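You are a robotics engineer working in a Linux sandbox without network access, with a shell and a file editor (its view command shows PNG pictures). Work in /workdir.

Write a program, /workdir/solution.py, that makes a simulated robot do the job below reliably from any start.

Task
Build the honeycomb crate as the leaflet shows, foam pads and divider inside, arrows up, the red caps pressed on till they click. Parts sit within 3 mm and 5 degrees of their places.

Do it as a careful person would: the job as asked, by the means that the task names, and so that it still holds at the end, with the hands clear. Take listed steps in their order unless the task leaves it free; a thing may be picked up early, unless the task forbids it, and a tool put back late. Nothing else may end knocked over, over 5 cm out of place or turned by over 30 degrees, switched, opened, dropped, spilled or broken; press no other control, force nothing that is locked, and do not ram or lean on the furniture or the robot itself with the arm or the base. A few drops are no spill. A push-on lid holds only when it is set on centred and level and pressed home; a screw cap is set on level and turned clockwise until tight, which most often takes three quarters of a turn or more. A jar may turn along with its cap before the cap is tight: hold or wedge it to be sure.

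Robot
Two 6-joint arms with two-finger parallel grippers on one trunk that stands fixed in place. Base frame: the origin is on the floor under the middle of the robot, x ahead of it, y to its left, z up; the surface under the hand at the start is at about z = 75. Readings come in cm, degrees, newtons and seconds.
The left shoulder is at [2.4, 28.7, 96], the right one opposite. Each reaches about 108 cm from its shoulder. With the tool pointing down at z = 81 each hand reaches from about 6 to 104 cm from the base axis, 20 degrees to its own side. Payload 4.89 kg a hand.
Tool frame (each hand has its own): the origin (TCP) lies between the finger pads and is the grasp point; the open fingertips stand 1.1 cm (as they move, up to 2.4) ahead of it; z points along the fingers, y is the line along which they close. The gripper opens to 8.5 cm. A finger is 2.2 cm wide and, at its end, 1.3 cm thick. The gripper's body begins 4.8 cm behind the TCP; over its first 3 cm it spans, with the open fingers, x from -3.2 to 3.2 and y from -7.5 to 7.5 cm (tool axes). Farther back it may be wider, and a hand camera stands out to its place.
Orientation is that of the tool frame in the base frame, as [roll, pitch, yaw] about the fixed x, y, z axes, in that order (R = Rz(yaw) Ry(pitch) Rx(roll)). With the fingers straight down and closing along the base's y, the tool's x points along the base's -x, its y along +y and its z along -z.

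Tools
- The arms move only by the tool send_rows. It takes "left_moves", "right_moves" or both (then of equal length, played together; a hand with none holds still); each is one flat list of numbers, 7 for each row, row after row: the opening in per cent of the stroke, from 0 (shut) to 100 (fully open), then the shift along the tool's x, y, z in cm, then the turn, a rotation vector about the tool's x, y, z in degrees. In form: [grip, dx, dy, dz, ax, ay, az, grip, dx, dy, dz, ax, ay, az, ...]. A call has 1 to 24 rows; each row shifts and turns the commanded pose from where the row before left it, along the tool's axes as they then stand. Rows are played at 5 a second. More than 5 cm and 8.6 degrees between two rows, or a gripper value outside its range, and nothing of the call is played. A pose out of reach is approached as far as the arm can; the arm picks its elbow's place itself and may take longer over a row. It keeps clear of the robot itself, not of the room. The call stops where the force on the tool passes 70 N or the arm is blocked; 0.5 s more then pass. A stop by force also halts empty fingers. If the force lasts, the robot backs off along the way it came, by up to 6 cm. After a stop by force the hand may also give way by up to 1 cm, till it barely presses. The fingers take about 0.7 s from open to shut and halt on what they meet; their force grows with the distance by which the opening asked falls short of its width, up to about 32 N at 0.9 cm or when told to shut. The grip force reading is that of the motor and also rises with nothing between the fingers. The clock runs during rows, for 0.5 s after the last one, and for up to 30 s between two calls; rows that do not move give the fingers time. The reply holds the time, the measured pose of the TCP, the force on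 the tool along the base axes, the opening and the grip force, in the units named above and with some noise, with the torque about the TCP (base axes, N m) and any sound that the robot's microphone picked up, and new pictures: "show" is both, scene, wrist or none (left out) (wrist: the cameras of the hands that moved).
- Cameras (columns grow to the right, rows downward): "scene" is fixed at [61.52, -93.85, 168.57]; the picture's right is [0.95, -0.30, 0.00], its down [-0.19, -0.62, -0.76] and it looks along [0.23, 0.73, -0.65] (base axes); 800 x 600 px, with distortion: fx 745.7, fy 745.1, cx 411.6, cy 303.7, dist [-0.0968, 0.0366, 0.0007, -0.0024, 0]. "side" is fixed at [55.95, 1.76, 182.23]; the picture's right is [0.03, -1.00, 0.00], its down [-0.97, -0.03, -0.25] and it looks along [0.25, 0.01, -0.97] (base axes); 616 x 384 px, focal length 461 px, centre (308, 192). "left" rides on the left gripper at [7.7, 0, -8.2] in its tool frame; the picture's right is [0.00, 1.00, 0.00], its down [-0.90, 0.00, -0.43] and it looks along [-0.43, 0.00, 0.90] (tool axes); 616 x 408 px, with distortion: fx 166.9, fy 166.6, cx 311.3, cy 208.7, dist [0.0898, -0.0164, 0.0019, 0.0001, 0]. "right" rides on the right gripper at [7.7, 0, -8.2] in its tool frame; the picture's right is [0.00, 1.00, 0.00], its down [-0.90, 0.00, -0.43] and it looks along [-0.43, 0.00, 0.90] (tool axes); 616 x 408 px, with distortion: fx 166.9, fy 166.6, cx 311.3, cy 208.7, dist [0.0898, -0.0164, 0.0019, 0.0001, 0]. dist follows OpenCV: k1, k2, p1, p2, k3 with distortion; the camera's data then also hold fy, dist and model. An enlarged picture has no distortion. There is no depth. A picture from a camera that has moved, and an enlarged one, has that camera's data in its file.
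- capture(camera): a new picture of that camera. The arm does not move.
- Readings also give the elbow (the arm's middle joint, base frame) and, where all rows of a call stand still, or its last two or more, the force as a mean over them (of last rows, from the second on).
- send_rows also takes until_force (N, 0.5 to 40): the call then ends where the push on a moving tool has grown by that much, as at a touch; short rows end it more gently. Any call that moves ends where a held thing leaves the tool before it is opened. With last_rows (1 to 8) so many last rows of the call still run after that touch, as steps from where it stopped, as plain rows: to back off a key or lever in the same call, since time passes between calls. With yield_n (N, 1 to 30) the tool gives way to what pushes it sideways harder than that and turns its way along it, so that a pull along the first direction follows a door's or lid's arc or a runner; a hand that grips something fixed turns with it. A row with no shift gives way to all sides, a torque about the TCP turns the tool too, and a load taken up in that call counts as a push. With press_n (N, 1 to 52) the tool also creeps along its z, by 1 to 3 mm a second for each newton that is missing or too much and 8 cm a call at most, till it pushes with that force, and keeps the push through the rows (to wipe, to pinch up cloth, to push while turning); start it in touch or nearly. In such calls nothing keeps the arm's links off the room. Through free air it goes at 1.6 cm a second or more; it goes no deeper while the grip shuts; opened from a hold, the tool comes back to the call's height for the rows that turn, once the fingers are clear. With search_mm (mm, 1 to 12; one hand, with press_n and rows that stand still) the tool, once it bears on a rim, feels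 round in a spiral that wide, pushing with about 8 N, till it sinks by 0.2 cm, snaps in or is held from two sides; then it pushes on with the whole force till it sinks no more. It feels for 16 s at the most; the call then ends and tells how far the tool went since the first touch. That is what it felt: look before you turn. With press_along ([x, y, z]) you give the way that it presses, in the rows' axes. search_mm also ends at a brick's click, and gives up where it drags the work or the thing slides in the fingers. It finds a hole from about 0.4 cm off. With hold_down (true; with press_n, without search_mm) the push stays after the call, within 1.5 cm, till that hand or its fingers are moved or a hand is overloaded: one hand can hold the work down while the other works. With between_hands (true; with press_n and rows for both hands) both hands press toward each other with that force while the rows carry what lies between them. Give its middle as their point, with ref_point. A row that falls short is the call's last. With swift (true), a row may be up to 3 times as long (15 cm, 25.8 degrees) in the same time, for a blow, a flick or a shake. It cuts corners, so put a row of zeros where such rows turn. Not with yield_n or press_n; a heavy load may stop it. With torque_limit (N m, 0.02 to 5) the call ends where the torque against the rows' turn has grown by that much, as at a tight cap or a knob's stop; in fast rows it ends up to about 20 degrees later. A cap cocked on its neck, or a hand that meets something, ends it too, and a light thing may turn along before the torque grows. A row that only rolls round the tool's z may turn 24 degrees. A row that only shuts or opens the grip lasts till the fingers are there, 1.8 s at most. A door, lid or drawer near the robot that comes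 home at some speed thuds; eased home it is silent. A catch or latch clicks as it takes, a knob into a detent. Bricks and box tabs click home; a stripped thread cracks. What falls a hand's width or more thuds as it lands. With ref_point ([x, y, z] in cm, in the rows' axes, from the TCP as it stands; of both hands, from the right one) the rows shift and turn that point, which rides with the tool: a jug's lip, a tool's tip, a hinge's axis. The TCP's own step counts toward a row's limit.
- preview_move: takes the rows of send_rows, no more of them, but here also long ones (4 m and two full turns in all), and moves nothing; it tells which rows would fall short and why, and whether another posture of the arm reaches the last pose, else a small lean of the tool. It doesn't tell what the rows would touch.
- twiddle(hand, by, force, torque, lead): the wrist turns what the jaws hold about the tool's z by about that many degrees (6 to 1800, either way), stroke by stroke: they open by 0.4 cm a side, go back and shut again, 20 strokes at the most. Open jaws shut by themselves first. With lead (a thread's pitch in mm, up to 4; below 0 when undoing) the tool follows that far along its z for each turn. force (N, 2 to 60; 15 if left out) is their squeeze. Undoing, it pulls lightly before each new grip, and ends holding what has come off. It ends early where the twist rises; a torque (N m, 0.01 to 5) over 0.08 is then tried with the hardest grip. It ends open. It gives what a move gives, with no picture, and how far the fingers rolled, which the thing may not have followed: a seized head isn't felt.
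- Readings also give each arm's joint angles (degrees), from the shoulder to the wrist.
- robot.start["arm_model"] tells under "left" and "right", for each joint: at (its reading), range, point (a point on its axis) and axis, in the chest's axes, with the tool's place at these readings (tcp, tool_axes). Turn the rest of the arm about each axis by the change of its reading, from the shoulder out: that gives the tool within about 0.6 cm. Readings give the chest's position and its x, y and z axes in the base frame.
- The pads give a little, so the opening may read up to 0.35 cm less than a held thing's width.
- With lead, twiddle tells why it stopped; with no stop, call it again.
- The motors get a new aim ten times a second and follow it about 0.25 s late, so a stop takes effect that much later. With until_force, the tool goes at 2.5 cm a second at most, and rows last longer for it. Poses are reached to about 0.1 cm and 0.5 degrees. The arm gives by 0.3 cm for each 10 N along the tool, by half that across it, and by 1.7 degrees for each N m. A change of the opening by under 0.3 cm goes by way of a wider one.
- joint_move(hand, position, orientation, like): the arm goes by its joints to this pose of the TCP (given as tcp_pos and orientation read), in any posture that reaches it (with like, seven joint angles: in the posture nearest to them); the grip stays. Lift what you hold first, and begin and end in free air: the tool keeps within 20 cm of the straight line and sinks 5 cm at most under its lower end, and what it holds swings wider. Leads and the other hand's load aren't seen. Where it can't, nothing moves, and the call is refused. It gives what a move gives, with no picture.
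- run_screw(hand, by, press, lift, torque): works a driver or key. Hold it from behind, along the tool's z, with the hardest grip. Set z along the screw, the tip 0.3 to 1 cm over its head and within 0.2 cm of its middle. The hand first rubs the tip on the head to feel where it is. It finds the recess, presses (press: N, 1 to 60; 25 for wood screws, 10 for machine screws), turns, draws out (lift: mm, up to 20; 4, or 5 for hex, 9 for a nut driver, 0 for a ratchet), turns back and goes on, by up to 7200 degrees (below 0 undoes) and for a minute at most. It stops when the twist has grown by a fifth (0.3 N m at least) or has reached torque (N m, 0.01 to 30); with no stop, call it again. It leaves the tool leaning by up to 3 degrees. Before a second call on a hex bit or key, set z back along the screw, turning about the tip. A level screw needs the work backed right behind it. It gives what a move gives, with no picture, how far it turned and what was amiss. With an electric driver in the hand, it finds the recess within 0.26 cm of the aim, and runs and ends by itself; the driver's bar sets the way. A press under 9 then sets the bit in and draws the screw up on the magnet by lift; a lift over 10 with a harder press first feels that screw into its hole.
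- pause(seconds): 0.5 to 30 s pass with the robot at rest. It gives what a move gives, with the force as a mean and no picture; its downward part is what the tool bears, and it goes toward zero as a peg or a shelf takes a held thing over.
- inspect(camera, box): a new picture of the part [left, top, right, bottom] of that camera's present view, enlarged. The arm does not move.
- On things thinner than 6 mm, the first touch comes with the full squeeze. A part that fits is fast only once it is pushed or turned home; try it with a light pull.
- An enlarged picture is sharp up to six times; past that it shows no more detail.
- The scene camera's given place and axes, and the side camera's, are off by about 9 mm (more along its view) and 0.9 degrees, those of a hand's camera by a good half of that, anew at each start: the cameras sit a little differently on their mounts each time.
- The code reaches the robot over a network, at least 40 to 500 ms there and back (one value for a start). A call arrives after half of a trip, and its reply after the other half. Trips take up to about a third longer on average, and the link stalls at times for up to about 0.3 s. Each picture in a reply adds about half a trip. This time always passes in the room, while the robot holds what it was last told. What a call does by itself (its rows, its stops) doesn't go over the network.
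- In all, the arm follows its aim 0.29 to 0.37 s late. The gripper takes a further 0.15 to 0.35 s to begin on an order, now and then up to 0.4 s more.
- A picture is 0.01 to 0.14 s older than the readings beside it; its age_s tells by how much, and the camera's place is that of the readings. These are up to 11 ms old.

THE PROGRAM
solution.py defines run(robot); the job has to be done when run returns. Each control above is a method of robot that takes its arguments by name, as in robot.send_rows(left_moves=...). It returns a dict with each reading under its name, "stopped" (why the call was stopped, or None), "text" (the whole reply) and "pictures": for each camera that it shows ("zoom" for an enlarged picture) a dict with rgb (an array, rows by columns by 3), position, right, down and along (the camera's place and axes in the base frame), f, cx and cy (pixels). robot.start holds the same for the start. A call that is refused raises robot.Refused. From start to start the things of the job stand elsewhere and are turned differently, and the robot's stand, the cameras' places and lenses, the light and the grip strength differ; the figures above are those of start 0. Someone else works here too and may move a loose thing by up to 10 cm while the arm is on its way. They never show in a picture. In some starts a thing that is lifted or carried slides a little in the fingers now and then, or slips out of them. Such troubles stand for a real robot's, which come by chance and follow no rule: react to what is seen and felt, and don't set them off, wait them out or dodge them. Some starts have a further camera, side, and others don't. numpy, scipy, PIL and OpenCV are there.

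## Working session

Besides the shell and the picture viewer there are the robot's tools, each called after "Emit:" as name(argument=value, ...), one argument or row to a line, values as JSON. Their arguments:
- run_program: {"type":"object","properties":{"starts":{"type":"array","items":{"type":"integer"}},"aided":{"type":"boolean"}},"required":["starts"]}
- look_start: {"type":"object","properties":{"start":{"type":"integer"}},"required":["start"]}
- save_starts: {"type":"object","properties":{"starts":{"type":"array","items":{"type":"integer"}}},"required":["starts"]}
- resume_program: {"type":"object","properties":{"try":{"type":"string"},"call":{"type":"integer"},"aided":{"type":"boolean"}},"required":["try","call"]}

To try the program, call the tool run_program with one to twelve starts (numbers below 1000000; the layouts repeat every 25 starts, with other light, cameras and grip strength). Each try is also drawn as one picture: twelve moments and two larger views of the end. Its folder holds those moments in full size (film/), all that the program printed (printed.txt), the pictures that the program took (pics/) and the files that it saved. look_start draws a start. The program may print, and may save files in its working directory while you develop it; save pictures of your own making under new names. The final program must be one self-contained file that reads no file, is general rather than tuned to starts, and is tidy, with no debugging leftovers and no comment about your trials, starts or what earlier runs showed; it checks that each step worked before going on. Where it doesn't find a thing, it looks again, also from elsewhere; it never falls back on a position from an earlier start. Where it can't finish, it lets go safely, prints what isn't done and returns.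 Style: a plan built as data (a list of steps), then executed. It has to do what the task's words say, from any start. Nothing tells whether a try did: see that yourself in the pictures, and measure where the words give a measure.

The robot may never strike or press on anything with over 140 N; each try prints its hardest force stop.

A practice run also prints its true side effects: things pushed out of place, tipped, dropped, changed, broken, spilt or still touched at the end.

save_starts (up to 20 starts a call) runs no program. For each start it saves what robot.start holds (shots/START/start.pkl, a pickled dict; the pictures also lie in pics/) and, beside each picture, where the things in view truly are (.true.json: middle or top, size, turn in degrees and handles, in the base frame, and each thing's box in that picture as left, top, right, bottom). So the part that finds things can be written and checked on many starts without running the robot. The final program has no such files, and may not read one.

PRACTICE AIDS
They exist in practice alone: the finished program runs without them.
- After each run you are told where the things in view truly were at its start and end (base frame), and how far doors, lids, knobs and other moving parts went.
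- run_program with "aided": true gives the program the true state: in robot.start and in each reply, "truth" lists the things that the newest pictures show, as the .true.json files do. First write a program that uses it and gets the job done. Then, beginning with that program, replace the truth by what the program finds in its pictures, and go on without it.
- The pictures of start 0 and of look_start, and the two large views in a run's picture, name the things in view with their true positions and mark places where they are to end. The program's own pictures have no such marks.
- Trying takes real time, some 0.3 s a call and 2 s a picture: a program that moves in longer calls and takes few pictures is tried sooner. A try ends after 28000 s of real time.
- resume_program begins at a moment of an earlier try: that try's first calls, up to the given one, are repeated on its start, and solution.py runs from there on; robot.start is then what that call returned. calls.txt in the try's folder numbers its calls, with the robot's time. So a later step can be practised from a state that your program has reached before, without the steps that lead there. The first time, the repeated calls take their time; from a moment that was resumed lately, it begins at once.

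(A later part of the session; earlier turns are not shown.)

```bash
cd /workdir; cat src/f_cell.py
```

```text
# ---------------------------------------------------------------- the work cell: ways and looks

BENCH_GUESS = 75.0
TALLEST = 14.0              # no part on the bench stands higher
BENCH_IN_FRONT = 18.5       # from the base to safely past the bench's edge
ROOM_ON_THE_LEFT = 53.0     # from the base to the room's wall
ROOM_BEHIND = 28.0          # from the base to where the leaflets may stand


def around(point, radius, height=0.0):
    """Points that outline a round region."""
    return np.array(barrel((radius, -height / 2), (radius, height / 2), sides=8)) + point


class Passage:
    """The room that one hand has for a move, with or without a load."""

    def __init__(self, hand, obstacles, openings, load=None):
        self.hand, self.obstacles, self.openings, self.load = hand, obstacles, set(openings), load
        self.least_slack = min(-0.4, hand.slack(hand.pose[None])[0] - 0.4)

    def gaps(self, poses):
        """The distance from all obstacles at each pose; far below zero out of reach."""
        bodies = [self.hand.body(poses, opening) for opening in self.openings]
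        if self.load:
            bodies.append(self.load.thing.shape.solids.at(poses @ self.load.hold))
        gaps = np.min([body.gaps(self.obstacles) for body in bodies], axis=0)
        return np.where(self.hand.slack(poses) > self.least_slack, gaps, -99.0)

    def least_gap(self, waypoints):
        legs = [between(a, b, 1.5, 4.0) for a, b in zip(waypoints, waypoints[1:])]
        poses = np.concatenate([waypoints[:1], *legs])
        return self.gaps(poses).min() if self.hand.slack(poses).min() > self.least_slack else -99.0

    def freed(self, pose):
        """The pose lifted till the load is out of its guides."""
        poses = lifted(np.arange(3, 14, 0.5)) @ pose
        return poses[np.argmax(self.gaps(poses) > 0.6)]

    def column(self, pose):
        """Poses above one, drawn back where reach runs out, to which the way is straight."""
        heights = np.arange(0, 30, 1.5)
        poses = lifted(heights) @ pose
        lack = (0.8 - self.hand.slack(poses)).clip(0, 8)
        back = unit((self.hand.shoulder - pose[:3, 3]) * (1, 1, 0))
        poses[:, :3, 3] += np.outer((1.2 * (lack - min(lack[0], 0.5))).clip(0, heights), back)
        gaps = self.gaps(poses)
        tight = np.clip(gaps[0] - 0.3, -50, 0.2)
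        passable = np.cumprod(gaps >= tight).astype(bool)
        for index in np.nonzero(passable & (lack > 0))[0]:
            passable[index] = self.least_gap([pose, poses[index]]) >= tight
        return [(end, gap) for end, gap in zip(poses[passable], gaps[passable]) if gap > 0.4]

    def exits(self, pose):
        """Roomier poses in any direction from a tight one, to which the way is no tighter."""
        steps = RANDOM.uniform((-8, -8, 1, -12, -12, -15), (4, 8, 9, 12, 12, 15), (200, 6))
        poses = shift(*pose[:3, 3]) @ twist(steps) @ shift(*-pose[:3, 3]) @ pose
        gaps, tight = self.gaps(poses), np.clip(self.gaps(pose[None])[0] - 0.1, -50, 0.2)
        ends = [poses[index] for index in np.argsort(-gaps)[:20] if gaps[index] > 0.6]
        return [end for end in ends if self.least_gap([pose, end]) >= tight]

    def crossing(self, a, b):
        """The straight way between two poses, on which the wrist does not wind past its stop."""
        middle = midway(a, b)
        first, half, last = self.hand.rolls(np.array([a, middle, b]))
        return [a, b] if abs(first - last) < 160 else [
            a, middle @ turn(z=(first + last) / 2 - half), b]

    def detour(self, a, b):
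        middle = (a[:3, 3] + b[:3, 3]) / 2 + RANDOM.uniform((-22, -12, -3), (3, 12, 14))
        azimuth = heading(middle - self.hand.shoulder) + RANDOM.uniform(-60, 60)
        return [a, shift(*middle) @ leaning(azimuth, RANDOM.uniform(0, 35)), b]

    def route(self, start, goal):
        """Waypoints that lead up and over to above the goal: low, short and well clear of all."""
        wanted = 2.2 + (0.12 * self.load.thing.shape.radius if self.load else 0)

        def cost(waypoints, gap):
            points = np.array(waypoints)[:, :3, 3]
            length = np.linalg.norm(np.diff(points, axis=0), axis=1).sum()
            return length + 2 * points[:, 2].mean() + 15 * max(0, wanted - gap)

        pairs = [([a, b], min(gap_a, gap_b)) for (a, gap_a), (b, gap_b)
                 in itertools.product(self.column(start), self.column(goal))]
        pairs.sort(key=lambda pair: cost(*pair))
        best, lowest = None, np.inf
        for ends, gap in pairs:
            if cost(ends, gap) >= lowest:
                break
            waypoints = self.crossing(*ends)
            gap = self.least_gap(waypoints)
            if gap > 0.4 and cost(ends, gap) < lowest:
                best, lowest = waypoints, cost(ends, gap)
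        for index in RANDOM.integers(len(pairs), size=150) if pairs and best is None else ():
            waypoints = self.detour(*pairs[index][0])
            gap = self.least_gap(waypoints)
            if gap > 0.4 and cost(waypoints, gap) < lowest:
                best, lowest = waypoints, cost(waypoints, gap)
        if best is None:
            raise Trouble(f'there is no free way for the {self.hand.side} hand')
        return best


class Cell:
    """What is known of the bench, and how the hands get about over it and look at it."""

    def __init__(self, robot):
        self.link = Link(robot)
        self.hands = [Hand(self.link, side) for side in ('left', 'right')]
        self.base, self.things, self.fixtures = None, [], []
        self.bench = BENCH_GUESS

    def other(self, hand):
        return self.hands[hand is self.hands[0]]

    def nearer_hand(self, point):
        return min(self.hands, key=lambda hand: np.linalg.norm(hand.shoulder - point))

    def solids(self, *without):
        things = [thing for thing in [self.base, *self.things] if thing and thing not in without]
        return self.fixtures + [thing.boxes for thing in things
                                if thing.state in ('loose', 'built')]

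    def level(self, point):
        """The height of the highest known thing around a point."""
        corners = Boxes.join(self.solids()).corners().reshape(-1, 3)
        return corners[(np.abs(corners - point)[:, :2] < 14).all(1), 2].max(initial=self.bench)

    def floor_under(self, point):
        depth = Boxes.join(self.solids()).first_hits(point, -UP[None])[0]
        return max(self.bench, point[2] - depth)

    def room(self):
        """The bench, the wall, and all space that a part not yet found may take."""
        lost = [thing for thing in self.things if thing.state == 'lost']
        charted = self.fixtures and not lost
        spans = [(self.front, 200, -150, 150, 0, self.bench + (0 if charted else TALLEST))]
        for thing in lost:
            x, y, z = thing.middle
            top = min(z + thing.shape.size[2] / 2, self.level(thing.middle) + 2 * thing.shape.radius)
            spans += [(x - 12, x + 12, y - 12, y + 12, 0, min(top, self.bench + 22))]
        if self.base:
            spans += [(-50, 200, self.base.pose[1, 3] + ROOM_ON_THE_LEFT, 150, 0, 200)]
        return Boxes.spanning(*spans)

    @property
    def front(self):
        return self.base.pose[0, 3] - BENCH_IN_FRONT if self.base else 30.0

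    @property
    def leaflets(self):
        foot = shift(self.base.pose[0, 3] + ROOM_BEHIND, self.base.pose[1, 3], self.bench)
        return Boxes.spanning((0, 30, -90, 28, 0, 40)).at(foot @ turn(y=20))

    def passage(self, hand, *openings):
        other = self.other(hand)
        obstacles = Boxes.join([self.room(), other.boxes, *other.burden(other.pose), *self.solids()])
        return Passage(hand, obstacles, [round(hand.opening, 1), *openings], hand.load)

    def prospect(self, hand, thing, openings, load=None):
        """The room that a hand will have to work on a thing, while the other hand watches."""
        watcher = self.other(hand)
        obstacles = [self.room(), watcher.boxes_at(self.lookout(watcher), WIDE)]
        return Passage(hand, Boxes.join(obstacles + self.solids(thing)), openings, load)

    def over_base(self, point):
        return (np.abs(apply(inv(self.base.pose), point)[:2]) < BASE.size[:2] / 2).all()

    def travel(self, hand, goal, opening=WIDE):
        """Takes the hand to a pose; empty fingers take the opening on the way."""
        opening = hand.grip if hand.load else opening
        if max(difference(hand.pose, goal)) < 0.7 and hand.grip == opening:
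            return
        passage = self.passage(hand, *[] if hand.load else [opening])
        if not passage.column(hand.pose):
            hand.feel(*self.passage(hand).exits(hand.pose)[:1], force=10)
        waypoints = passage.route(hand.pose, goal)
        hand.grip = opening
        if hand.move(*waypoints):
            raise Trouble(f'the {hand.side} hand was stopped on its way')
        if difference(waypoints[-1], goal)[0] > 0.1 and hand.feel(goal, force=10):
            hand.feel(shift(z=1.5) @ hand.pose, force=20)

    def park(self, hand):
        self.travel(hand, shift(52, 32 * hand.sign, self.bench + 33) @ leaning(0, 0))

    def lookout(self, hand):
        """A pose well back on the hand's own side, with its camera on the crate."""
        crate = apply(self.base.home, (0, 0, WALL_HEIGHT))
        return viewpoint(crate, -45 * hand.sign, 35, 46, above=3)

    def watch(self, hand):
        self.travel(hand, self.lookout(hand))

    def picture(self, hand, points):
        return hand.picture(points, Boxes.join([arm.boxes for arm in self.hands]))

    def look(self, point, radius, count, *without):
        """Views of a region from sides that differ as much as reach and the way of sight allow."""
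        hand = self.nearer_hand(point)
        self.watch(self.other(hand))
        near = max(19.0, 1.6 * radius)
        poses = np.array([viewpoint(point, azimuth, tilt, distance)
                          for azimuth in range(-120, 121, 20) for tilt in (0, 12, 24, 36, 46)
                          for distance in (near, near + 6, near + 13)])
        room = self.passage(hand, WIDE).gaps(poses), hand.body(poses, WIDE).gaps(self.leaflets)
        poses = poses[np.min([*room, hand.slack(poses)], axis=0) > 2.5]
        eyes = (poses @ CAMERA)[:, :3, 3]
        rays = unit(eyes - point)
        spots = around(point + UP, radius / 2)[::2]
        solids = Boxes.join(self.solids(*without))
        merit = np.array([(solids.first_hits(eye, spots - eye) > 1).mean() for eye in eyes])
        merit += rays[:, 2] - 0.012 * np.linalg.norm(eyes - point, axis=1)
        merit += RANDOM.uniform(0, 0.05, len(eyes))
        novelty, views = np.full(len(eyes), 0.55), []
        region = around(point, radius, min(radius, 12))
        for _ in range(min(count + 3, len(poses))):
            best = np.argmax(merit + novelty)
            novelty = np.minimum(novelty, np.linalg.norm(rays - rays[best], axis=1))
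            merit[best] = -9
            try:
                self.travel(hand, poses[best])
            except Trouble:
                continue
            views.append(self.picture(hand, region))
            if len(views) == count:
                break
        return views if len(views) > 1 else views + [self.picture(arm, region) for arm in self.hands]


# ---------------------------------------------------------------- finding the parts

STATIONS = [(10, 30), (17, 3), (-2, -28), (13, -27), (22, 30), (0, 22), (6, -20), (5, -38)]


def resting(shape, centre, extent, floor, step):
    """Poses of a shape that stands on the floor, on a grid around the centre."""
    xs, ys = (np.arange(-half, half + step, step) for half in extent)
    count = 1 if shape is CAP else round(6.3 * shape.radius / shape.turns / step / 1.3)
    count = 12 if shape is POST else count
    yaws = np.arange(count) * 360 / shape.turns / count
    x, y, yaw = (grid.ravel() for grid in np.meshgrid(xs + centre[0], ys + centre[1], yaws))
    return twist(np.c_[x, y, 0 * x + floor, 0 * x, 0 * x, yaw]).astype(np.float32)


class Finder(Cell):
    """Finds the base and the parts, at the start and whenever one has gone astray."""

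    def glimpse_base(self):
        """The hand whose camera first sees the base, and roughly where that is."""
        for ahead, aside, hand in itertools.product((72, 55), (8, 30), self.hands):
            spot = np.array([ahead, aside * hand.sign, self.bench])
            self.travel(hand, viewpoint(spot, 0, 12, 40))
            matcher = Matcher(BASE, [self.picture(hand, np.zeros((0, 3)))])
            seeds = resting(BASE, spot, (25, 40), self.bench + DECK_HEIGHT, 1.5)
            fits = matcher.discover(matcher.shortlist(seeds, 0.7, 500), (2, 2, 2, 0, 0, 8), 4)
            if fits and fits[0].sure:
                return hand, fits[0].pose @ turn(z=180 * (fits[0].pose[1, 0] < 0))
            self.park(hand)
        raise Trouble('the base is not to be seen')

    def calibrate_on(self, hand, base):
        stations = [(0, 25, 24, 20, 0), (-75, 28, 24, 20, 9), (-95, 0, 24, 20, -9),
                    (-30, -12, 27, 20, 0), (0, 3, 22, 30, 12), (75, 0, 24, 20, 0),
                    (60, 18, 25, 20, -8), (-45, 35, 50, -5, 0)]
        deck = apply(base, block(-14, 14, -10.7, 10.7, -1, 1))
        views = []
        for azimuth, tilt, distance, above, aside in stations:
            pose = viewpoint(base[:3, 3], azimuth * hand.sign, tilt, distance, above)
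            with suppress(Trouble):
                self.travel(hand, pose @ shift(y=aside * hand.sign))
                views.append(self.picture(hand, deck))
        self.park(hand)
        if len(views) < 5:
            raise Trouble(f'the {hand.side} hand cannot get a good look at the base')
        return calibrate(hand.camera, views, base)

    def find_base(self):
        """Finds the base, and calibrates both cameras on it till they agree."""
        for hand in self.hands:
            self.park(hand)
        for _ in range(3):
            hand, rough = self.glimpse_base()
            first = self.calibrate_on(hand, rough)
            second = self.calibrate_on(self.other(hand), first.pose)
            if min(first.edges, second.edges) > 0.7 and difference(first.pose, second.pose)[0] < 0.3:
                pose = midway(first.pose, second.pose)
                self.base, self.bench = Thing(BASE, pose, pose, 'built'), pose[2, 3] - DECK_HEIGHT
                return
        raise Trouble('the two cameras do not agree on where the base is')

    def vacant(self, shape, poses, overlap=0.4):
        """At which of the poses the shape leaves room for the known parts, lean as these may."""
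        known = [(thing.shape.core if thing.state == 'built' else thing.shape.foot).at(thing.pose)
                 for thing in [self.base, *self.things] if thing.state in ('loose', 'built')]
        return shape.core.at(poses).gaps(Boxes.join(known), far=0.0) > -overlap

    def spot(self, shape, views, centre):
        """Yields fits of parts of a shape, not yet known, that stand upright around the centre."""
        held_up = shape in STANDING
        step = {LID: 1.5, PAD: 1.2, POST: 0.9}.get(shape, 0.7)
        spread = (step * 1.3, step * 1.3, 0, 0, 0, {CAP: 0, POST: 25}.get(shape, 8))
        seeds = resting(shape, centre, (17, 15), self.bench + held_up * HOLDER_HEIGHT, step)
        seeds = Matcher(shape, views, self.solids()).shortlist(seeds, step / 2, 4000)
        while len(seeds):
            matcher = Matcher(shape, views, self.solids())
            seeds = matcher.shortlist(seeds[self.vacant(shape, seeds)], step / 2, 4000)
            fits = [fit for fit in matcher.discover(seeds, spread, 4)
                    if fit.good and self.vacant(shape, fit.pose)[0]]
            if not fits:
                return
            yield fits[0]

    def stations(self):
        """Points to look at, which together cover the bench on both sides of the base."""
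        return [self.base.pose[:3, 3] + (x, y, 2 - DECK_HEIGHT) for x, y in STATIONS]

    def could_rest(self, fit):
        """Whether a part would stay as the fit has it: lying on the bench, or touching another."""
        shape = fit.shape
        points = apply(fit.pose, shape.vertices)
        floor = min(points[:, 2].min(), self.bench + HOLDER_HEIGHT)
        feet = points[points[:, 2] < max(floor, self.bench) + 0.4] - apply(fit.pose, shape.middle)
        lies = ((feet @ spun(8)[:, :3, 0].T).max(0, initial=-1) > 0).all()
        return lies or shape.solids.at(fit.pose).gaps(Boxes.join(self.solids()))[0] < 0.3

    def credit(self, fit):
        return fit.merit() - 0.2 * fit.count * (not self.could_rest(fit))

    def laid_flat(self, shape, pose):
        """The pose tipped onto the nearest of the part's sides, on whatever is below it."""
        middle, axis = apply(pose, shape.middle), pose[:3, np.abs(pose[2, :3]).argmax()]
        tipping = unit(np.cross(axis, UP * axis[2])) * math.degrees(math.acos(min(1, abs(axis[2]))))
        pose = shift(*middle) @ turn(*tipping) @ shift(*-middle) @ pose
        return shift(z=self.floor_under(middle) - apply(pose, shape.vertices)[:, 2].min()) @ pose

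    def scrutinise(self, fit):
        """The fit again, from closer views of its own."""
        shape = fit.shape
        views = self.look(apply(fit.pose, shape.middle), shape.radius + 3, 3)
        matcher = Matcher(shape, views, self.solids())
        swing = min(30, 50 / shape.radius)
        free = matcher.fit(fit.pose, (0.8, 0.8, 0.8, swing, swing, swing), tries=3000)
        flat = matcher.fit(self.laid_flat(shape, free.pose), (1.2, 1.2, 0, 0, 0, swing))
        level = matcher.fit(fit.pose, (0.8, 0.8, 0, 0, 0, swing / 2))
        doubts = (flat, 0), (level, 0.05 * (tilt_of(fit.pose) > 0.1)), (free, 0.05)
        fit, _ = max(doubts, key=lambda pair: self.credit(pair[0]) - pair[1] * pair[0].count)
        return matcher.right_way(max([fit, *matcher.look_alikes(fit.pose)], key=Fit.merit))

    def find_parts(self, needed):
        """Looks over the bench till all the needed parts are found."""
        def missing(shape):
            return needed.count(shape) - sum(thing.shape is shape for thing in self.things)

        for point in self.stations() * 2:
            if not any(map(missing, needed)):
                break
            views = self.look(point, 18, 4)
            for shape in (LID, PAD, CAP, POST, LONG_WALL, DIVIDER, SHORT_WALL):
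                if shape is SHORT_WALL and missing(LONG_WALL) + missing(DIVIDER):
                    continue
                for fit in itertools.islice(self.spot(shape, views, point), missing(shape)):
                    if fit.likely and (not fit.sure or fit.pose[2, 2] < 0):
                        fit = self.scrutinise(fit)
                    if not (fit.sure and self.vacant(shape, fit.pose)[0]):
                        break
                    self.things.append(Thing(shape, fit.pose, shape.upright(fit.pose)))
        lacking = sorted({shape.name for shape in needed if missing(shape)})
        if lacking:
            raise Trouble(f'not found on the bench: {", ".join(lacking)}')
        self.add_fixtures()

    def add_fixtures(self):
        """Notes the holder and the rack, which lie under the posts and the boards."""
        for thing in self.things:
            if thing.shape is POST:
                spans = (-3, 3, -3, 3, -HOLDER_HEIGHT, 0), (-0.5, 0.5, -0.5, 0.5, 0, PEG_HEIGHT)
            elif thing.shape in BOARDS:
                spans = [(-11, 11, -2, 2, -HOLDER_HEIGHT, 0)]
                spans += [(-9, 9, 0.7 * side, 1.2 * side, 0, RAIL_HEIGHT) for side in (1, -1)]
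            else:
                continue
            self.fixtures.append(Boxes.spanning(*spans).at(thing.home))

    def strewn(self, shape, centre, count):
        """Random poses in which a part may have come down on what stands around the centre."""
        cells = np.mgrid[-80:80, -80:80].reshape(2, -1).T * 0.5
        eye = np.r_[centre[:2], 1e4]
        rays = np.c_[cells, np.full(len(cells), self.bench - eye[2])]
        depth = Boxes.join(self.solids()).first_hits(eye, rays).clip(max=1)
        relief = (eye[2] + depth * rays[:, 2]).reshape(160, 160).astype(np.float32)
        sides = twist([[0, 0, 0, x, y, 0] for x, y in
                       ((0, 0), (0, 0), (180, 0), (90, 0), (-90, 0), (0, 90), (0, -90))])
        points = np.r_[shape.points[:50], shape.coats[0][1][:24]] - shape.middle
        size, batches = 10000, []
        for _ in range(count // size):
            tilt = unit(RANDOM.normal(size=(size, 2))) * 60 * RANDOM.uniform(size=(size, 1)) ** 2
            spot = RANDOM.uniform(-1, 1, (size, 6)) * (17, 17, 0, 0, 0, 180)
            poses = twist(spot) @ twist(np.pad(tilt, ((0, 0), (3, 1))))
            poses = (poses @ RANDOM.choice(sides, size)).astype(np.float32)
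            x, y, z = Matcher.turned(poses, points) + poses[:, :3, 3].T[..., None]
            lifts = np.sort(relief[(2 * x + 80).astype(int), (2 * y + 80).astype(int)] - z)
            poses[:, 2, 3] = lifts[np.arange(size), -RANDOM.choice((1, 2, 6), size)]
            batches.append(shift(*centre[:2]) @ poses @ shift(*-shape.middle))
        return np.concatenate(batches).astype(np.float32)

    def stray_edges(self, shape, views, centre):
        """Frames along straight edges that the views agree on and that no known thing has."""
        ends = np.concatenate([one.cross(two, shape.colour)
                               for one, two in itertools.permutations(views, 2)])
        spans = ends[:, 1] - ends[:, 0]
        lengths = np.linalg.norm(spans, axis=1)
        usable = (3 < lengths) & (lengths < 2 * shape.radius) & (ends[..., 2] > self.bench).all(1)
        usable &= (np.abs(ends - centre) < 22).all((1, 2))
        frames = framed(ends[usable].mean(1), unit(spans[usable]))
        probes = Boxes.spanning((0,) * 6).at(frames)
        frames = frames[probes.gaps(Boxes.join(self.solids()), far=1.0) > 0.3]
        stick = (-1.8, 1.8, -0.01, 0.01, -0.01, 0.01)
        matcher = Matcher(Shape('edge', shape.colour, [block(*stick)], [stick], 0.3), views,
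                          self.solids())
        return frames[np.argsort(-matcher.edge_share(frames, 0.05, ...))[:100]]

    def trace(self, thing, views, centre):
        """The fit of a lost part that lies in any way around the centre; or None."""
        shape = thing.shape
        matcher = Matcher(shape, views, self.solids())
        spread = (1, 1, 1, *[min(30, 70 / shape.radius)] * 3)
        hints = [thing.pose, thing.home] + ([] if thing.place is None else [self.base.pose @ thing.place])
        fits = [matcher.fit(hint, spread) for hint in hints]
        if not any(fit.sure and self.could_rest(fit) and self.vacant(shape, fit.pose)[0]
                   for fit in fits):
            for seeds in (self.strewn(shape, centre, 300000),
                          shape.laid_along(self.stray_edges(shape, views, centre), 3000)):
                seeds = matcher.shortlist(seeds, 0.5, 5000)
                seeds = matcher.breed(seeds, lambda poses: self.vacant(shape, poses, 0.7))
                fits += matcher.discover(seeds, spread, 5)
            fits += itertools.islice(self.spot(shape, views, centre), 1)
        fits = [fit for fit in fits if fit.good and self.vacant(shape, fit.pose)[0]]
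        return max(fits, key=self.credit, default=None)

    def audit(self, views):
        """Refits the posts and boards in view, which lean over if something falls against them."""
        for thing in self.things:
            if thing.state == 'loose' and thing.shape in STANDING and tilt_of(thing.pose) < 20:
                matcher = Matcher(thing.shape, views, self.solids(thing))
                old = matcher.judge(thing.pose)
                if old.count > 100 and not old.sure:
                    spread = (0.3, 0.3, 0.3, 20, 20, 10) if thing.shape is POST else (2, 0.3, 0.2, 16, 1, 2)
                    fit = matcher.fit(thing.pose, spread, thing.pose, 3000)
                    if fit.edges > 0.45 and fit.beats(old, 0.12):
                        thing.pose = fit.pose

    def relocate(self, thing):
        """Looks for a part that has been moved or dropped, first where it was last."""
        shape, last = thing.shape, thing.middle
        last[2] = self.floor_under(last + 40 * UP) + 2
        stations = sorted(self.stations(), key=lambda point: np.linalg.norm(point - last))
        for point in [last, *stations[:5]]:
            views = self.look(point, 16, 4)
            self.audit(views)
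            fit = self.trace(thing, views, point)
            fit = fit and fit.likely and self.scrutinise(fit)
            if fit and fit.sure and self.vacant(shape, fit.pose)[0]:
                thing.pose = shape.upright(fit.pose) if shape in (PAD, DIVIDER) else fit.pose
                thing.state = 'loose'
                return self.audit(views)
        raise Trouble(f'the {shape.name} is not to be found', 4)
```

```bash
cd /workdir; cat src/g_choice.py src/h_handler.py
```

```text
# ---------------------------------------------------------------- choosing a grasp

APPROACH = 2.5              # a part pauses this far above its guides, to be looked at
CAUGHT = 0.5                # so deep in its guides, a part can no longer fall
STANDOFF = 9.0              # a hand waits this far back to take a part from the other


@dataclass
class Target:
    """Poses at any of which a part may be set down."""
    poses: np.ndarray
    entry: float = 0.0      # height over them at which it meets its guides
    drop: float = 0.0       # height over them at which it is let go

    @property
    def highest(self):
        """The greatest height at which the part may be let go."""
        return max(self.entry - CAUGHT - 0.1, 0.5)


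@dataclass
class Grasp:
    """Which hand takes which thing in what way, and where it brings it."""
    hand: Hand
    thing: Thing
    grips: Grips
    tool: np.ndarray        # in the thing's frame
    goal: np.ndarray
    entry: float
    cost: float


def strain(hand, tools, rise=4.0):
    """How awkward each pose is for the arm, which must be able to rise from it."""
    slack = np.minimum(hand.slack(tools), hand.slack(shift(z=rise) @ tools))
    tilt = np.degrees(np.arccos(-tools[:, 2, 2].clip(-1, 1)))
    costs = (0.02 * tilt + 0.12 * (6 - slack).clip(0) + 0.4 * (2.5 - slack).clip(0)
             + 0.01 * (np.abs(hand.rolls(tools)) - 110).clip(0) + 1.5 * (-tools[:, 2, 0]).clip(0))
    return np.where(slack < 0.3, np.inf, costs)


class Stops:
    """Tool poses at a thing. Their room is checked only as they come into question."""

    def __init__(self, cell, hand, thing, tools, openings, rise=4.0):
        self.hand, self.tools, self.leaflets = hand, tools, cell.leaflets
        self.passage = cell.prospect(hand, thing, openings)
        corners = gripper_boxes(max(openings)).corners().reshape(-1, 3)
        lowest = tools[:, 2, 3] + (tools[:, 2, :3] @ corners[ConvexHull(corners).vertices].T).min(1)
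        self.costs = np.where(lowest < cell.bench + 0.2, np.inf, strain(hand, tools, rise))
        self.checked = np.isinf(self.costs)

    def check(self, indices):
        indices = np.unique(indices[~self.checked[indices]])
        self.checked[indices] = True
        for height in (0, 0.7, 2.2, 4.5):
            indices = indices[np.isfinite(self.costs[indices])]
            if not len(indices):
                return
            gaps = self.passage.gaps(raised(self.tools[indices], height))
            self.costs[indices] += np.where(gaps < 0.2, np.inf, 0.5 * (0.9 - gaps).clip(0))
        behind = self.hand.body(self.tools[indices], WIDE).gaps(self.leaflets)
        self.costs[indices] += 0.3 * (1 - behind).clip(0)

    def best(self, extra=0.0):
        """The index of the cheapest pose, and its cost."""
        while True:
            order = np.argsort(self.costs + extra)[:60]
            if self.checked[order[0]]:
                return order[0], (self.costs + extra)[order[0]]
            self.check(order)


def easiest(cell, hand, thing, grips, target, chance, limit):
    """The cheapest of these grips that suits both ends of the carry, if it is under the limit."""
    picks = Stops(cell, hand, thing, thing.pose @ grips.tools, (grips.opening, grips.width))
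    usable = np.nonzero(picks.costs + grips.costs < limit)[0]
    if not len(usable):
        return None
    goals, count = target.poses, len(usable)
    tools = shift(z=target.drop) @ goals[:, None] @ grips.tools[usable]
    places = Stops(cell, hand, thing, tools.reshape(-1, 4, 4), (grips.release, grips.width),
                   max(4, target.entry + APPROACH - target.drop))
    lengths = np.array([difference(thing.pose, goal) for goal in goals]) @ (0.02, 0.004)
    fixed = grips.costs[usable] + RANDOM.uniform(0, chance, count) + lengths[:, None]
    fixed += 0.01 * abs(thing.middle[1] - hand.shoulder[1])
    for _ in range(200):
        costs = fixed + picks.costs[usable] + places.costs.reshape(-1, count)
        ways = np.argsort(costs.min(0))[:40]
        ends = costs.argmin(0)[ways]
        if costs.min() >= limit:
            break
        if picks.checked[usable[ways[0]]] and places.checked[ends[0] * count + ways[0]]:
            return Grasp(hand, thing, grips, grips.tools[usable[ways[0]]], goals[ends[0]],
                         target.entry, costs.min())
        picks.check(usable[ways])
        places.check((ends * count + ways)[np.isfinite(picks.costs[usable[ways]])])
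    return None


def can_carry(cell, grasp):
    load = Load(grasp.thing, inv(grasp.tool), grasp.grips.width, grasp.grips.release)
    passage = cell.prospect(grasp.hand, grasp.thing, [load.width], load)
    try:
        return bool(passage.route(passage.freed(grasp.thing.pose @ grasp.tool),
                                  shift(z=grasp.entry + APPROACH) @ grasp.goal @ grasp.tool))
    except Trouble:
        return False


def best_grasp(cell, things, targets, chance):
    """The easiest way to bring one of the things to the first target that allows it, or None.

    Chance blurs the costs, so that a way that has failed need not be chosen again.
    """
    for target in targets:
        for blur in (chance, chance + 1, chance + 3, chance + 6):
            best = None
            for grips, thing, hand in itertools.product(GRIPS[things[0].shape], things, cell.hands):
                limit = best.cost if best else np.inf
                best = easiest(cell, hand, thing, grips, target, blur, limit) or best
            if not best:
                break
            if can_carry(cell, best):
                return best
    return None


def second_grips(cell, giver, target):
    """The costs, families and poses of the other hand's grips that keep clear of the giver's.

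    Those that suit the target are best, and else those that leave the top of the part free.
    """
    load, taker = giver.load, cell.other(giver)
    giving = Boxes.join([gripper_boxes(load.release).at(inv(load.hold) @ shift(z=-back))
                         for back in (0, 3)])
    for grips in GRIPS[load.thing.shape]:
        clear = gripper_boxes(grips.opening).at(grips.tools).gaps(giving, far=1.0) > 0.7
        tools = grips.tools[clear]
        places = Stops(cell, taker, load.thing, (target.poses[:, None] @ tools).reshape(-1, 4, 4),
                       (grips.release, grips.width), target.entry + APPROACH)
        places.check(np.arange(len(places.tools)))
        costs = np.minimum(places.costs.reshape(len(target.poses), -1).min(0), 10 + tools[:, 2, 3])
        yield from zip(costs + grips.costs[clear], itertools.repeat(grips), tools)


def best_meeting(cell, giver, target, chance):
    """Where over the bench one hand holds out its load, and the grips and tool pose of the other."""
    load, taker = giver.load, cell.other(giver)
    ways = sorted(second_grips(cell, giver, target),
                  key=lambda way: way[0] + RANDOM.uniform(0, 1 + chance))[:300]
    steps = RANDOM.uniform((-12, -25, 14, -60, -60, -180), (-2, 10, 26, 60, 60, 180), (400, 6))
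    poses = (shift(*cell.base.pose[:3, 3]) @ twist(steps * (1, 1, 1, 1, 1, 0))
             @ twist(steps * (0, 0, 0, 0, 0, 1)) @ leaning(0, 0))
    passage = cell.passage(giver)
    own = np.where(passage.gaps(poses) > 2.5, strain(giver, poses) + 0.05 * steps[:, 2], np.inf)
    costs = [cost + own + strain(taker, poses @ load.hold @ tool) for cost, _, tool in ways]
    for index in np.argsort(np.ravel(costs))[:min(200, np.isfinite(costs).sum())]:
        (_, grips, tool), pose = ways[index // len(poses)], poses[index % len(poses)]
        others = [cell.room(), giver.boxes_at(pose, load.release), *cell.solids()]
        tool_pose = pose @ load.hold @ tool
        waiting = tool_pose @ shift(z=-STANDOFF)
        if Passage(taker, Boxes.join(others), [grips.opening]).least_gap([waiting, tool_pose]) > 0.6:
            with suppress(Trouble):
                passage.route(giver.pose, pose)
                Passage(taker, Boxes.join(others + giver.burden(pose)),
                        [WIDE, grips.opening]).route(taker.pose, waiting)
                return pose, grips, tool
    raise Trouble(f'the {load.thing.shape.name} cannot be passed to the other hand')


# ---------------------------------------------------------------- handling one part

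HANDOVERS = 4               # at most, to get a better hold of a part
ACROSS = np.array([(0, 0), (0, 0.28), (0, -0.28)])  # offsets at which a part feels for its guides
AROUND = np.r_[ACROSS, 0.14 * np.array(SIGNS) * (1.73, 1)]


class Handler(Finder):
    """Takes parts, sets them down, presses and shoves them, and looks at the outcome."""

    def __init__(self, robot):
        super().__init__(robot)
        self.troubles, self.moves = 0, 0    # in the present step of the plan

    @property
    def chance(self):
        """How freely to choose: the longer a step takes, the more other ways are tried."""
        return 0.3 * self.troubles + 0.2 * max(0, self.moves - 3)

    def views_of(self, hand, shape, *poses):
        """The part as the working hand sees it, and with the crate as the other hand does."""
        points = np.concatenate([apply(pose, shape.vertices) for pose in poses])
        points = np.r_[points + 1.5, points - 1.5]
        crate = apply(self.base.pose, BASE.vertices)
        return [self.picture(hand, points), self.picture(self.other(hand), np.r_[points, crate])]

    def confirm(self, hand, thing):
        """Looks once more at a part from just above it, in case it has been moved."""
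        view = self.picture(hand, around(thing.middle, thing.shape.radius + 2))
        matcher = Matcher(thing.shape, [view], self.solids(thing))
        spin = np.array([0, 0, 0, 0, 0, thing.shape is not CAP or abs(thing.pose[2, 2]) < 0.9])
        near = matcher.fit(thing.pose, (0.4, 0.4, 0, 0, 0, 0) + 2 * spin, tries=500)
        rivals = [matcher.fit(thing.pose, (3, 3, 0, 0, 0, 0) + 12 * spin),
                  *matcher.look_alikes(near.pose)]
        if not near.likely or max(rivals, key=Fit.merit).beats(near, 0.15):
            thing.state = 'lost'
            raise Trouble(f'the {thing.shape.name} is not where it was')
        thing.pose = near.pose

    def grab(self, hand, thing, grips, tool, clear):
        """Moves in from the clear pose and shuts the fingers; tells whether they hold the part."""
        aim = thing.pose @ tool
        hand.settle(clear)
        if not hand.feel(shift(*0.3 * unit((clear - aim)[:3, 3])) @ aim):
            hand.settle(aim)
        arrived = hand.pose
        if difference(arrived, aim)[0] < 0.35:
            hand.set_grip(0)
        if abs(hand.opening - grips.width) > 0.45:
            hand.set_grip(grips.opening)
            hand.feel(clear)
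            return False
        hold = shift(*(inv(arrived) @ aim)[:3, 3] * (1, 0, 1)) @ inv(tool)
        hand.load = Load(thing, hold, hand.opening, grips.release)
        thing.state, thing.pushes, thing.fast = 'held', 0, False
        return True

    def pick(self, grasp):
        hand, thing, tool = grasp.hand, grasp.thing, grasp.tool
        self.watch(self.other(hand))
        self.travel(hand, hovering(thing.pose @ tool, thing), grasp.grips.opening)
        self.confirm(hand, thing)
        if not self.grab(hand, thing, grasp.grips, tool, hovering(thing.pose @ tool, thing)):
            thing.state = 'lost'
            raise Trouble(f'the fingers did not get hold of the {thing.shape.name}')
        self.lift(hand)

    def hand_over(self, giver, target):
        """Passes the load to the other hand; returns the hand that then holds it."""
        taker, load, thing = self.other(giver), giver.load, giver.load.thing
        self.park(taker)
        pose, grips, tool = best_meeting(self, giver, target, self.chance)
        self.travel(giver, pose)
        self.travel(taker, pose @ load.hold @ tool @ shift(z=-STANDOFF), grips.opening)
        region = around(apply(pose @ load.hold, thing.shape.middle), thing.shape.radius + 2, 12)
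        seen = self.measure_hold(giver, [self.picture(hand, region) for hand in self.hands])
        thing.pose = giver.pose @ load.hold
        aim = thing.pose @ tool
        clear = aim @ shift(z=-STANDOFF)
        room = Passage(taker, giver.boxes_at(giver.pose, load.release), [grips.opening])
        if not seen or difference(taker.pose, clear)[0] > 2 or room.least_gap([clear, aim]) < 0.2:
            return giver
        if not self.grab(taker, thing, grips, tool, clear):
            return giver
        giver.load = None
        giver.set_grip(load.release)
        giver.feel(giver.pose @ shift(z=-STANDOFF), force=10)
        self.watch(giver)
        return taker

    def lift(self, hand):
        """Draws the load up till it is clear of everything."""
        if hand.feel(self.passage(hand).freed(hand.pose), force=20):
            raise Trouble(f'the {hand.load.thing.shape.name} is caught')

    def measure_hold(self, hand, views):
        """Finds how the load sits in the fingers, where it may have slid."""
        load, tool = hand.load, hand.pose
        shape = load.thing.shape
        matcher = Matcher(shape, views, self.solids())
        swing = {PAD: (12, 4, 1.5), CAP: (0, 0, 0)}.get(shape, (2, 4, 1.5))
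        fit = matcher.fit(tool @ load.hold, (0.6, 0.2, 0.6, *swing), tool)
        slid = matcher.fit(tool @ load.hold, (2.5, 0.3, 2.5, swing[0], 25, 2), tool, 5000)
        far = (np.array(difference(fit.pose, slid.pose)) > (0.5, 9)).any()
        fit = slid if (far and slid.beats(fit, 0.08) if shape is CAP else slid.beats(fit, 0)) else fit
        rival = max([fit, *matcher.look_alikes(fit.pose)], key=Fit.merit)
        fit = rival if rival.beats(fit, 0.06) else fit
        fit = fit if shape is CAP else matcher.right_way(fit, 0.3)
        if fit.good:
            seen = inv(tool) @ fit.pose
            doubtful = shape is POST and (np.array(difference(load.hold, seen)) < (0.7, 3)).all()
            load.hold = midway(load.hold, seen) if doubtful else seen
        return fit.good

    def follow_base(self, views):
        """The base has some play in its jig, and takes along what is built on it."""
        fit = Matcher(BASE, views, self.solids(self.base)).fit(
            self.base.pose, (0.2, 0.2, 0, 0, 0, 0.6), tries=300)
        change = fit.pose @ inv(self.base.pose) if fit.good else np.eye(4)
        for thing in [self.base, *self.things]:
            if thing.state == 'built':
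                thing.pose = change @ thing.pose
        return change

    def lowest(self, hand, goal):
        """How near to its goal the hand has room to bring the load, and to let go of it."""
        heights = np.arange(0, WALL_HEIGHT + 1, 0.05)
        passage = self.prospect(hand, hand.load.thing, (hand.load.width, hand.load.release))
        room = passage.gaps(lifted(heights) @ goal @ inv(hand.load.hold))
        return heights[np.argmax(np.r_[room[:-1] > 0.15, True])]

    def lower(self, hand, goal, entry, floor):
        """Feels the load into its guides and down toward its goal; tells whether it went in."""
        shape, hold = hand.load.thing.shape, hand.load.hold
        frame = shift(*goal[:3, 3]) @ turn(z=heading(goal[:3, 1]) - 90)
        offset, clicks = np.zeros(2), self.link.clicks

        def tool(height, along=0.0, lean=0.0):
            there = frame @ shift(along + offset[0], offset[1], height) @ turn(y=lean)
            return there @ inv(frame) @ goal @ inv(hold)

        def height():
            return (hand.pose @ hold)[2, 3] - goal[2, 3]

        def dip(upper, lower):
            hand.feel(tool(*upper))
            hand.settle(tool(*upper), hold[:3, 3])
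            hand.feel(tool(*lower))
            tipping = shape not in (POST, CAP) and hand.force[2] > 2.5
            return not entry or height() < lower[0] + 0.35 and not tipping

        stages = [([max(entry, floor) + 0.4], [max(entry - 0.9, floor, 0.3)])]
        if entry == WALL_HEIGHT:    # one end, then the other, then past the end of the divider
            lean = math.degrees(0.9 / shape.size[0])
            way = max((1, -1), key=lambda way: hand.slack(tool(entry, 0, way * lean)[None])[0])
            stages = [((entry + 0.85, -0.35 * way, way * lean), (entry, -0.35 * way, way * lean)),
                      ((entry, 0.25 * way, way * lean), (entry - 0.6, 0.25 * way)),
                      ([DIVIDER.size[2] + 0.5], [DIVIDER.size[2] - 0.7])]
        for stage in stages:
            for offset in offset + (AROUND if shape in (POST, CAP, LID) else ACROSS):
                if dip(*stage) or self.link.clicks > clicks:
                    break
            else:
                return False
        if floor > 0.3:
            hand.settle(tool(floor), hold[:3, 3])
            return True
        force = 4 if not entry else 18 if shape is CAP else 8
        for level in [*np.arange(height() - 0.7, 0.6, -3), -0.4]:
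            if hand.feel(tool(level), force=force):
                break
        return height() < 0.5 or entry in (0, WALL_HEIGHT) or self.link.clicks > clicks

    def let_go(self, hand):
        load, hand.load = hand.load, None
        load.thing.pose, load.thing.state = hand.pose @ load.hold, 'loose'
        hand.set_grip(load.release)
        hand.feel(hovering(hand.pose, load.thing), force=10)

    def ready(self, hand, target):
        """The hand and the goal for a load, which changes hands till its hold allows a goal."""
        shape = hand.load.thing.shape
        for attempt in range(1 + HANDOVERS * (shape in STANDING)):
            hand = self.hand_over(hand, target) if attempt else hand
            for goal in target.poses:
                above = shift(z=target.entry + APPROACH) @ goal @ inv(hand.load.hold)
                if hand.slack(above[None])[0] > -0.3 and self.lowest(hand, goal) <= target.highest:
                    self.watch(self.other(hand))
                    return hand, goal
        raise Trouble(f'the {shape.name} cannot be set down as it is held')

    def deliver(self, hand, goal, entry):
        """Brings the load to a goal on the base, in the rack or on the bench, and lets go."""
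        thing, clicks = hand.load.thing, self.link.clicks
        on_base = goal[2, 3] > self.base.pose[2, 3] - 1 and self.over_base(goal[:3, 3])
        for attempt in range(4):
            target = Target(thing.shape.alike(goal), entry)
            hand, goal = self.ready(hand, target)
            hold = hand.load.hold
            self.travel(hand, shift(z=entry + APPROACH) @ goal @ inv(hold))
            views = self.views_of(hand, thing.shape, hand.pose @ hold)
            if on_base:
                goal = self.follow_base(views) @ goal
            seen = self.measure_hold(hand, views) or attempt > 0
            floor = self.lowest(hand, goal)
            if not seen or difference(hold, hand.load.hold)[1] > 6 or floor > target.highest:
                continue
            if self.lower(hand, goal, entry, floor):
                self.let_go(hand)
                thing.fast = self.link.clicks > clicks
                return self.examine(hand, thing, goal)
            self.lift(hand)
        raise Trouble(f'the {thing.shape.name} cannot be set down where it is to go')

    def assess(self, thing, views, goal):
        """Finds where near its goal a part has come to rest."""
        shape = thing.shape
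        matcher = Matcher(shape, views, self.solids(thing))
        spin = 4 * (shape is not CAP or abs(goal[2, 2]) < 0.9)
        seated = matcher.fit(goal, (0.6, 0.6, 0, 0, 0, spin), tries=500)
        fit = max((matcher.fit(pose, (0.6, 0.6, 0.8, 4, 4, spin)) for pose in (goal, thing.pose)),
                  key=Fit.merit)
        proud = fit.beats(seated, 0.1) and not (thing.fast or shape.sits(fit.pose, goal))
        return fit if proud else seated

    def examine(self, hand, thing, goal):
        fit = self.assess(thing, self.views_of(hand, thing.shape, thing.pose, goal), goal)
        if fit.edges < 0.55 or fit.colour < 0.3:
            thing.state = 'lost'
            raise Trouble(f'the {thing.shape.name} is not where it was left')
        thing.pose = fit.pose

    def poke(self, thing, tools, stroke, force, extra=0.0):
        """Moves the shut fingers of the better placed hand by a stroke, from one of the poses.

        Returns that hand and how much of the stroke it made, or nothing if neither has room.
        """
        thing.pushes += 1
        ways = []
        for hand in self.hands:
            starts = Stops(self, hand, thing, tools, [0])
            ends = Stops(self, hand, thing, shift(*stroke * (1, 1, 0)) @ tools, [0])
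            ends.check(np.arange(len(tools)))
            ways.append((*starts.best(ends.costs + extra), hand))
        index, cost, hand = min(ways, key=lambda way: way[1])
        if cost == np.inf:
            return None, 0.0
        start, above = tools[index], hovering(tools[index], thing)
        self.watch(self.other(hand))
        self.travel(hand, above, 0)
        if not hand.feel(start):
            hand.settle(start)
            hand.feel(shift(*stroke) @ start, force=force)
        made = (hand.pose - start)[:3, 3] @ unit(stroke)
        hand.feel(shift(*-0.6 * unit(stroke)) @ hand.pose, force=20)
        hand.feel(raised(hand.pose, above[2, 3] + 1 - hand.pose[2, 3]), force=10)
        return hand, made

    def press(self, thing, goal):
        """Pushes a part home, and feels how far down it is then."""
        top = apply(thing.pose, (0, 0, thing.shape.size[2])) + 0.6 * UP
        depth = top[2] - apply(goal, (0, 0, thing.shape.size[2]))[2]
        tools = shift(*top) @ spun(24) @ leaning(0, 0) @ shift(z=-fingertip(0))
        clicks = self.link.clicks
        hand, made = self.poke(thing, tools, -UP * (depth + 1.2), 25)
        if hand:
            thing.fast = self.link.clicks > clicks or abs(made - depth) < 0.3
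            self.examine(hand, thing, goal)

    def shove(self, thing, way, aside=0.0):
        """Slides a part by a level vector, pushing so far aside of its middle; returns the hand."""
        frame = shift(*thing.middle) @ turn(z=heading(way))
        outline = apply(inv(frame) @ thing.pose, thing.shape.vertices)
        near = outline[np.abs(outline[:, 1] - aside) < np.abs(outline[:, 1] - aside).min() + 3]
        face = near[near[:, 0] < near[:, 0].min() + 0.6]
        tools = np.array([leaning(azimuth, 0) @ turn(x, y) for azimuth in (0, 180)
                          for x, y in [(0, 0), (20, 0), (-20, 0), (35, 0), (-35, 0), (0, 25),
                                       (0, -25)]])
        tips = np.array([apply(tool, block(-1.1, 1.1, -0.72, 0.72, 1.4, 2.4)) for tool in tools])
        tools[:, :3, 3] = np.c_[face[:, 0].min() - 0.6 - tips[..., 0].max(1),
                                aside - tips[..., 1].mean(1), -tips[..., 2].min(1)]
        top = face[:, 2].max()
        levels = np.linspace(max(outline[:, 2].min() + 0.35, top - 1.65), top - 0.15, 4)
        tools = (frame @ lifted(levels)[:, None] @ tools).reshape(-1, 4, 4)
        hand, _ = self.poke(thing, tools, way + 0.6 * unit(way), 8, np.repeat(levels, len(tips)))
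        if hand:
            thing.pose = shift(*way) @ thing.pose
        return hand
```

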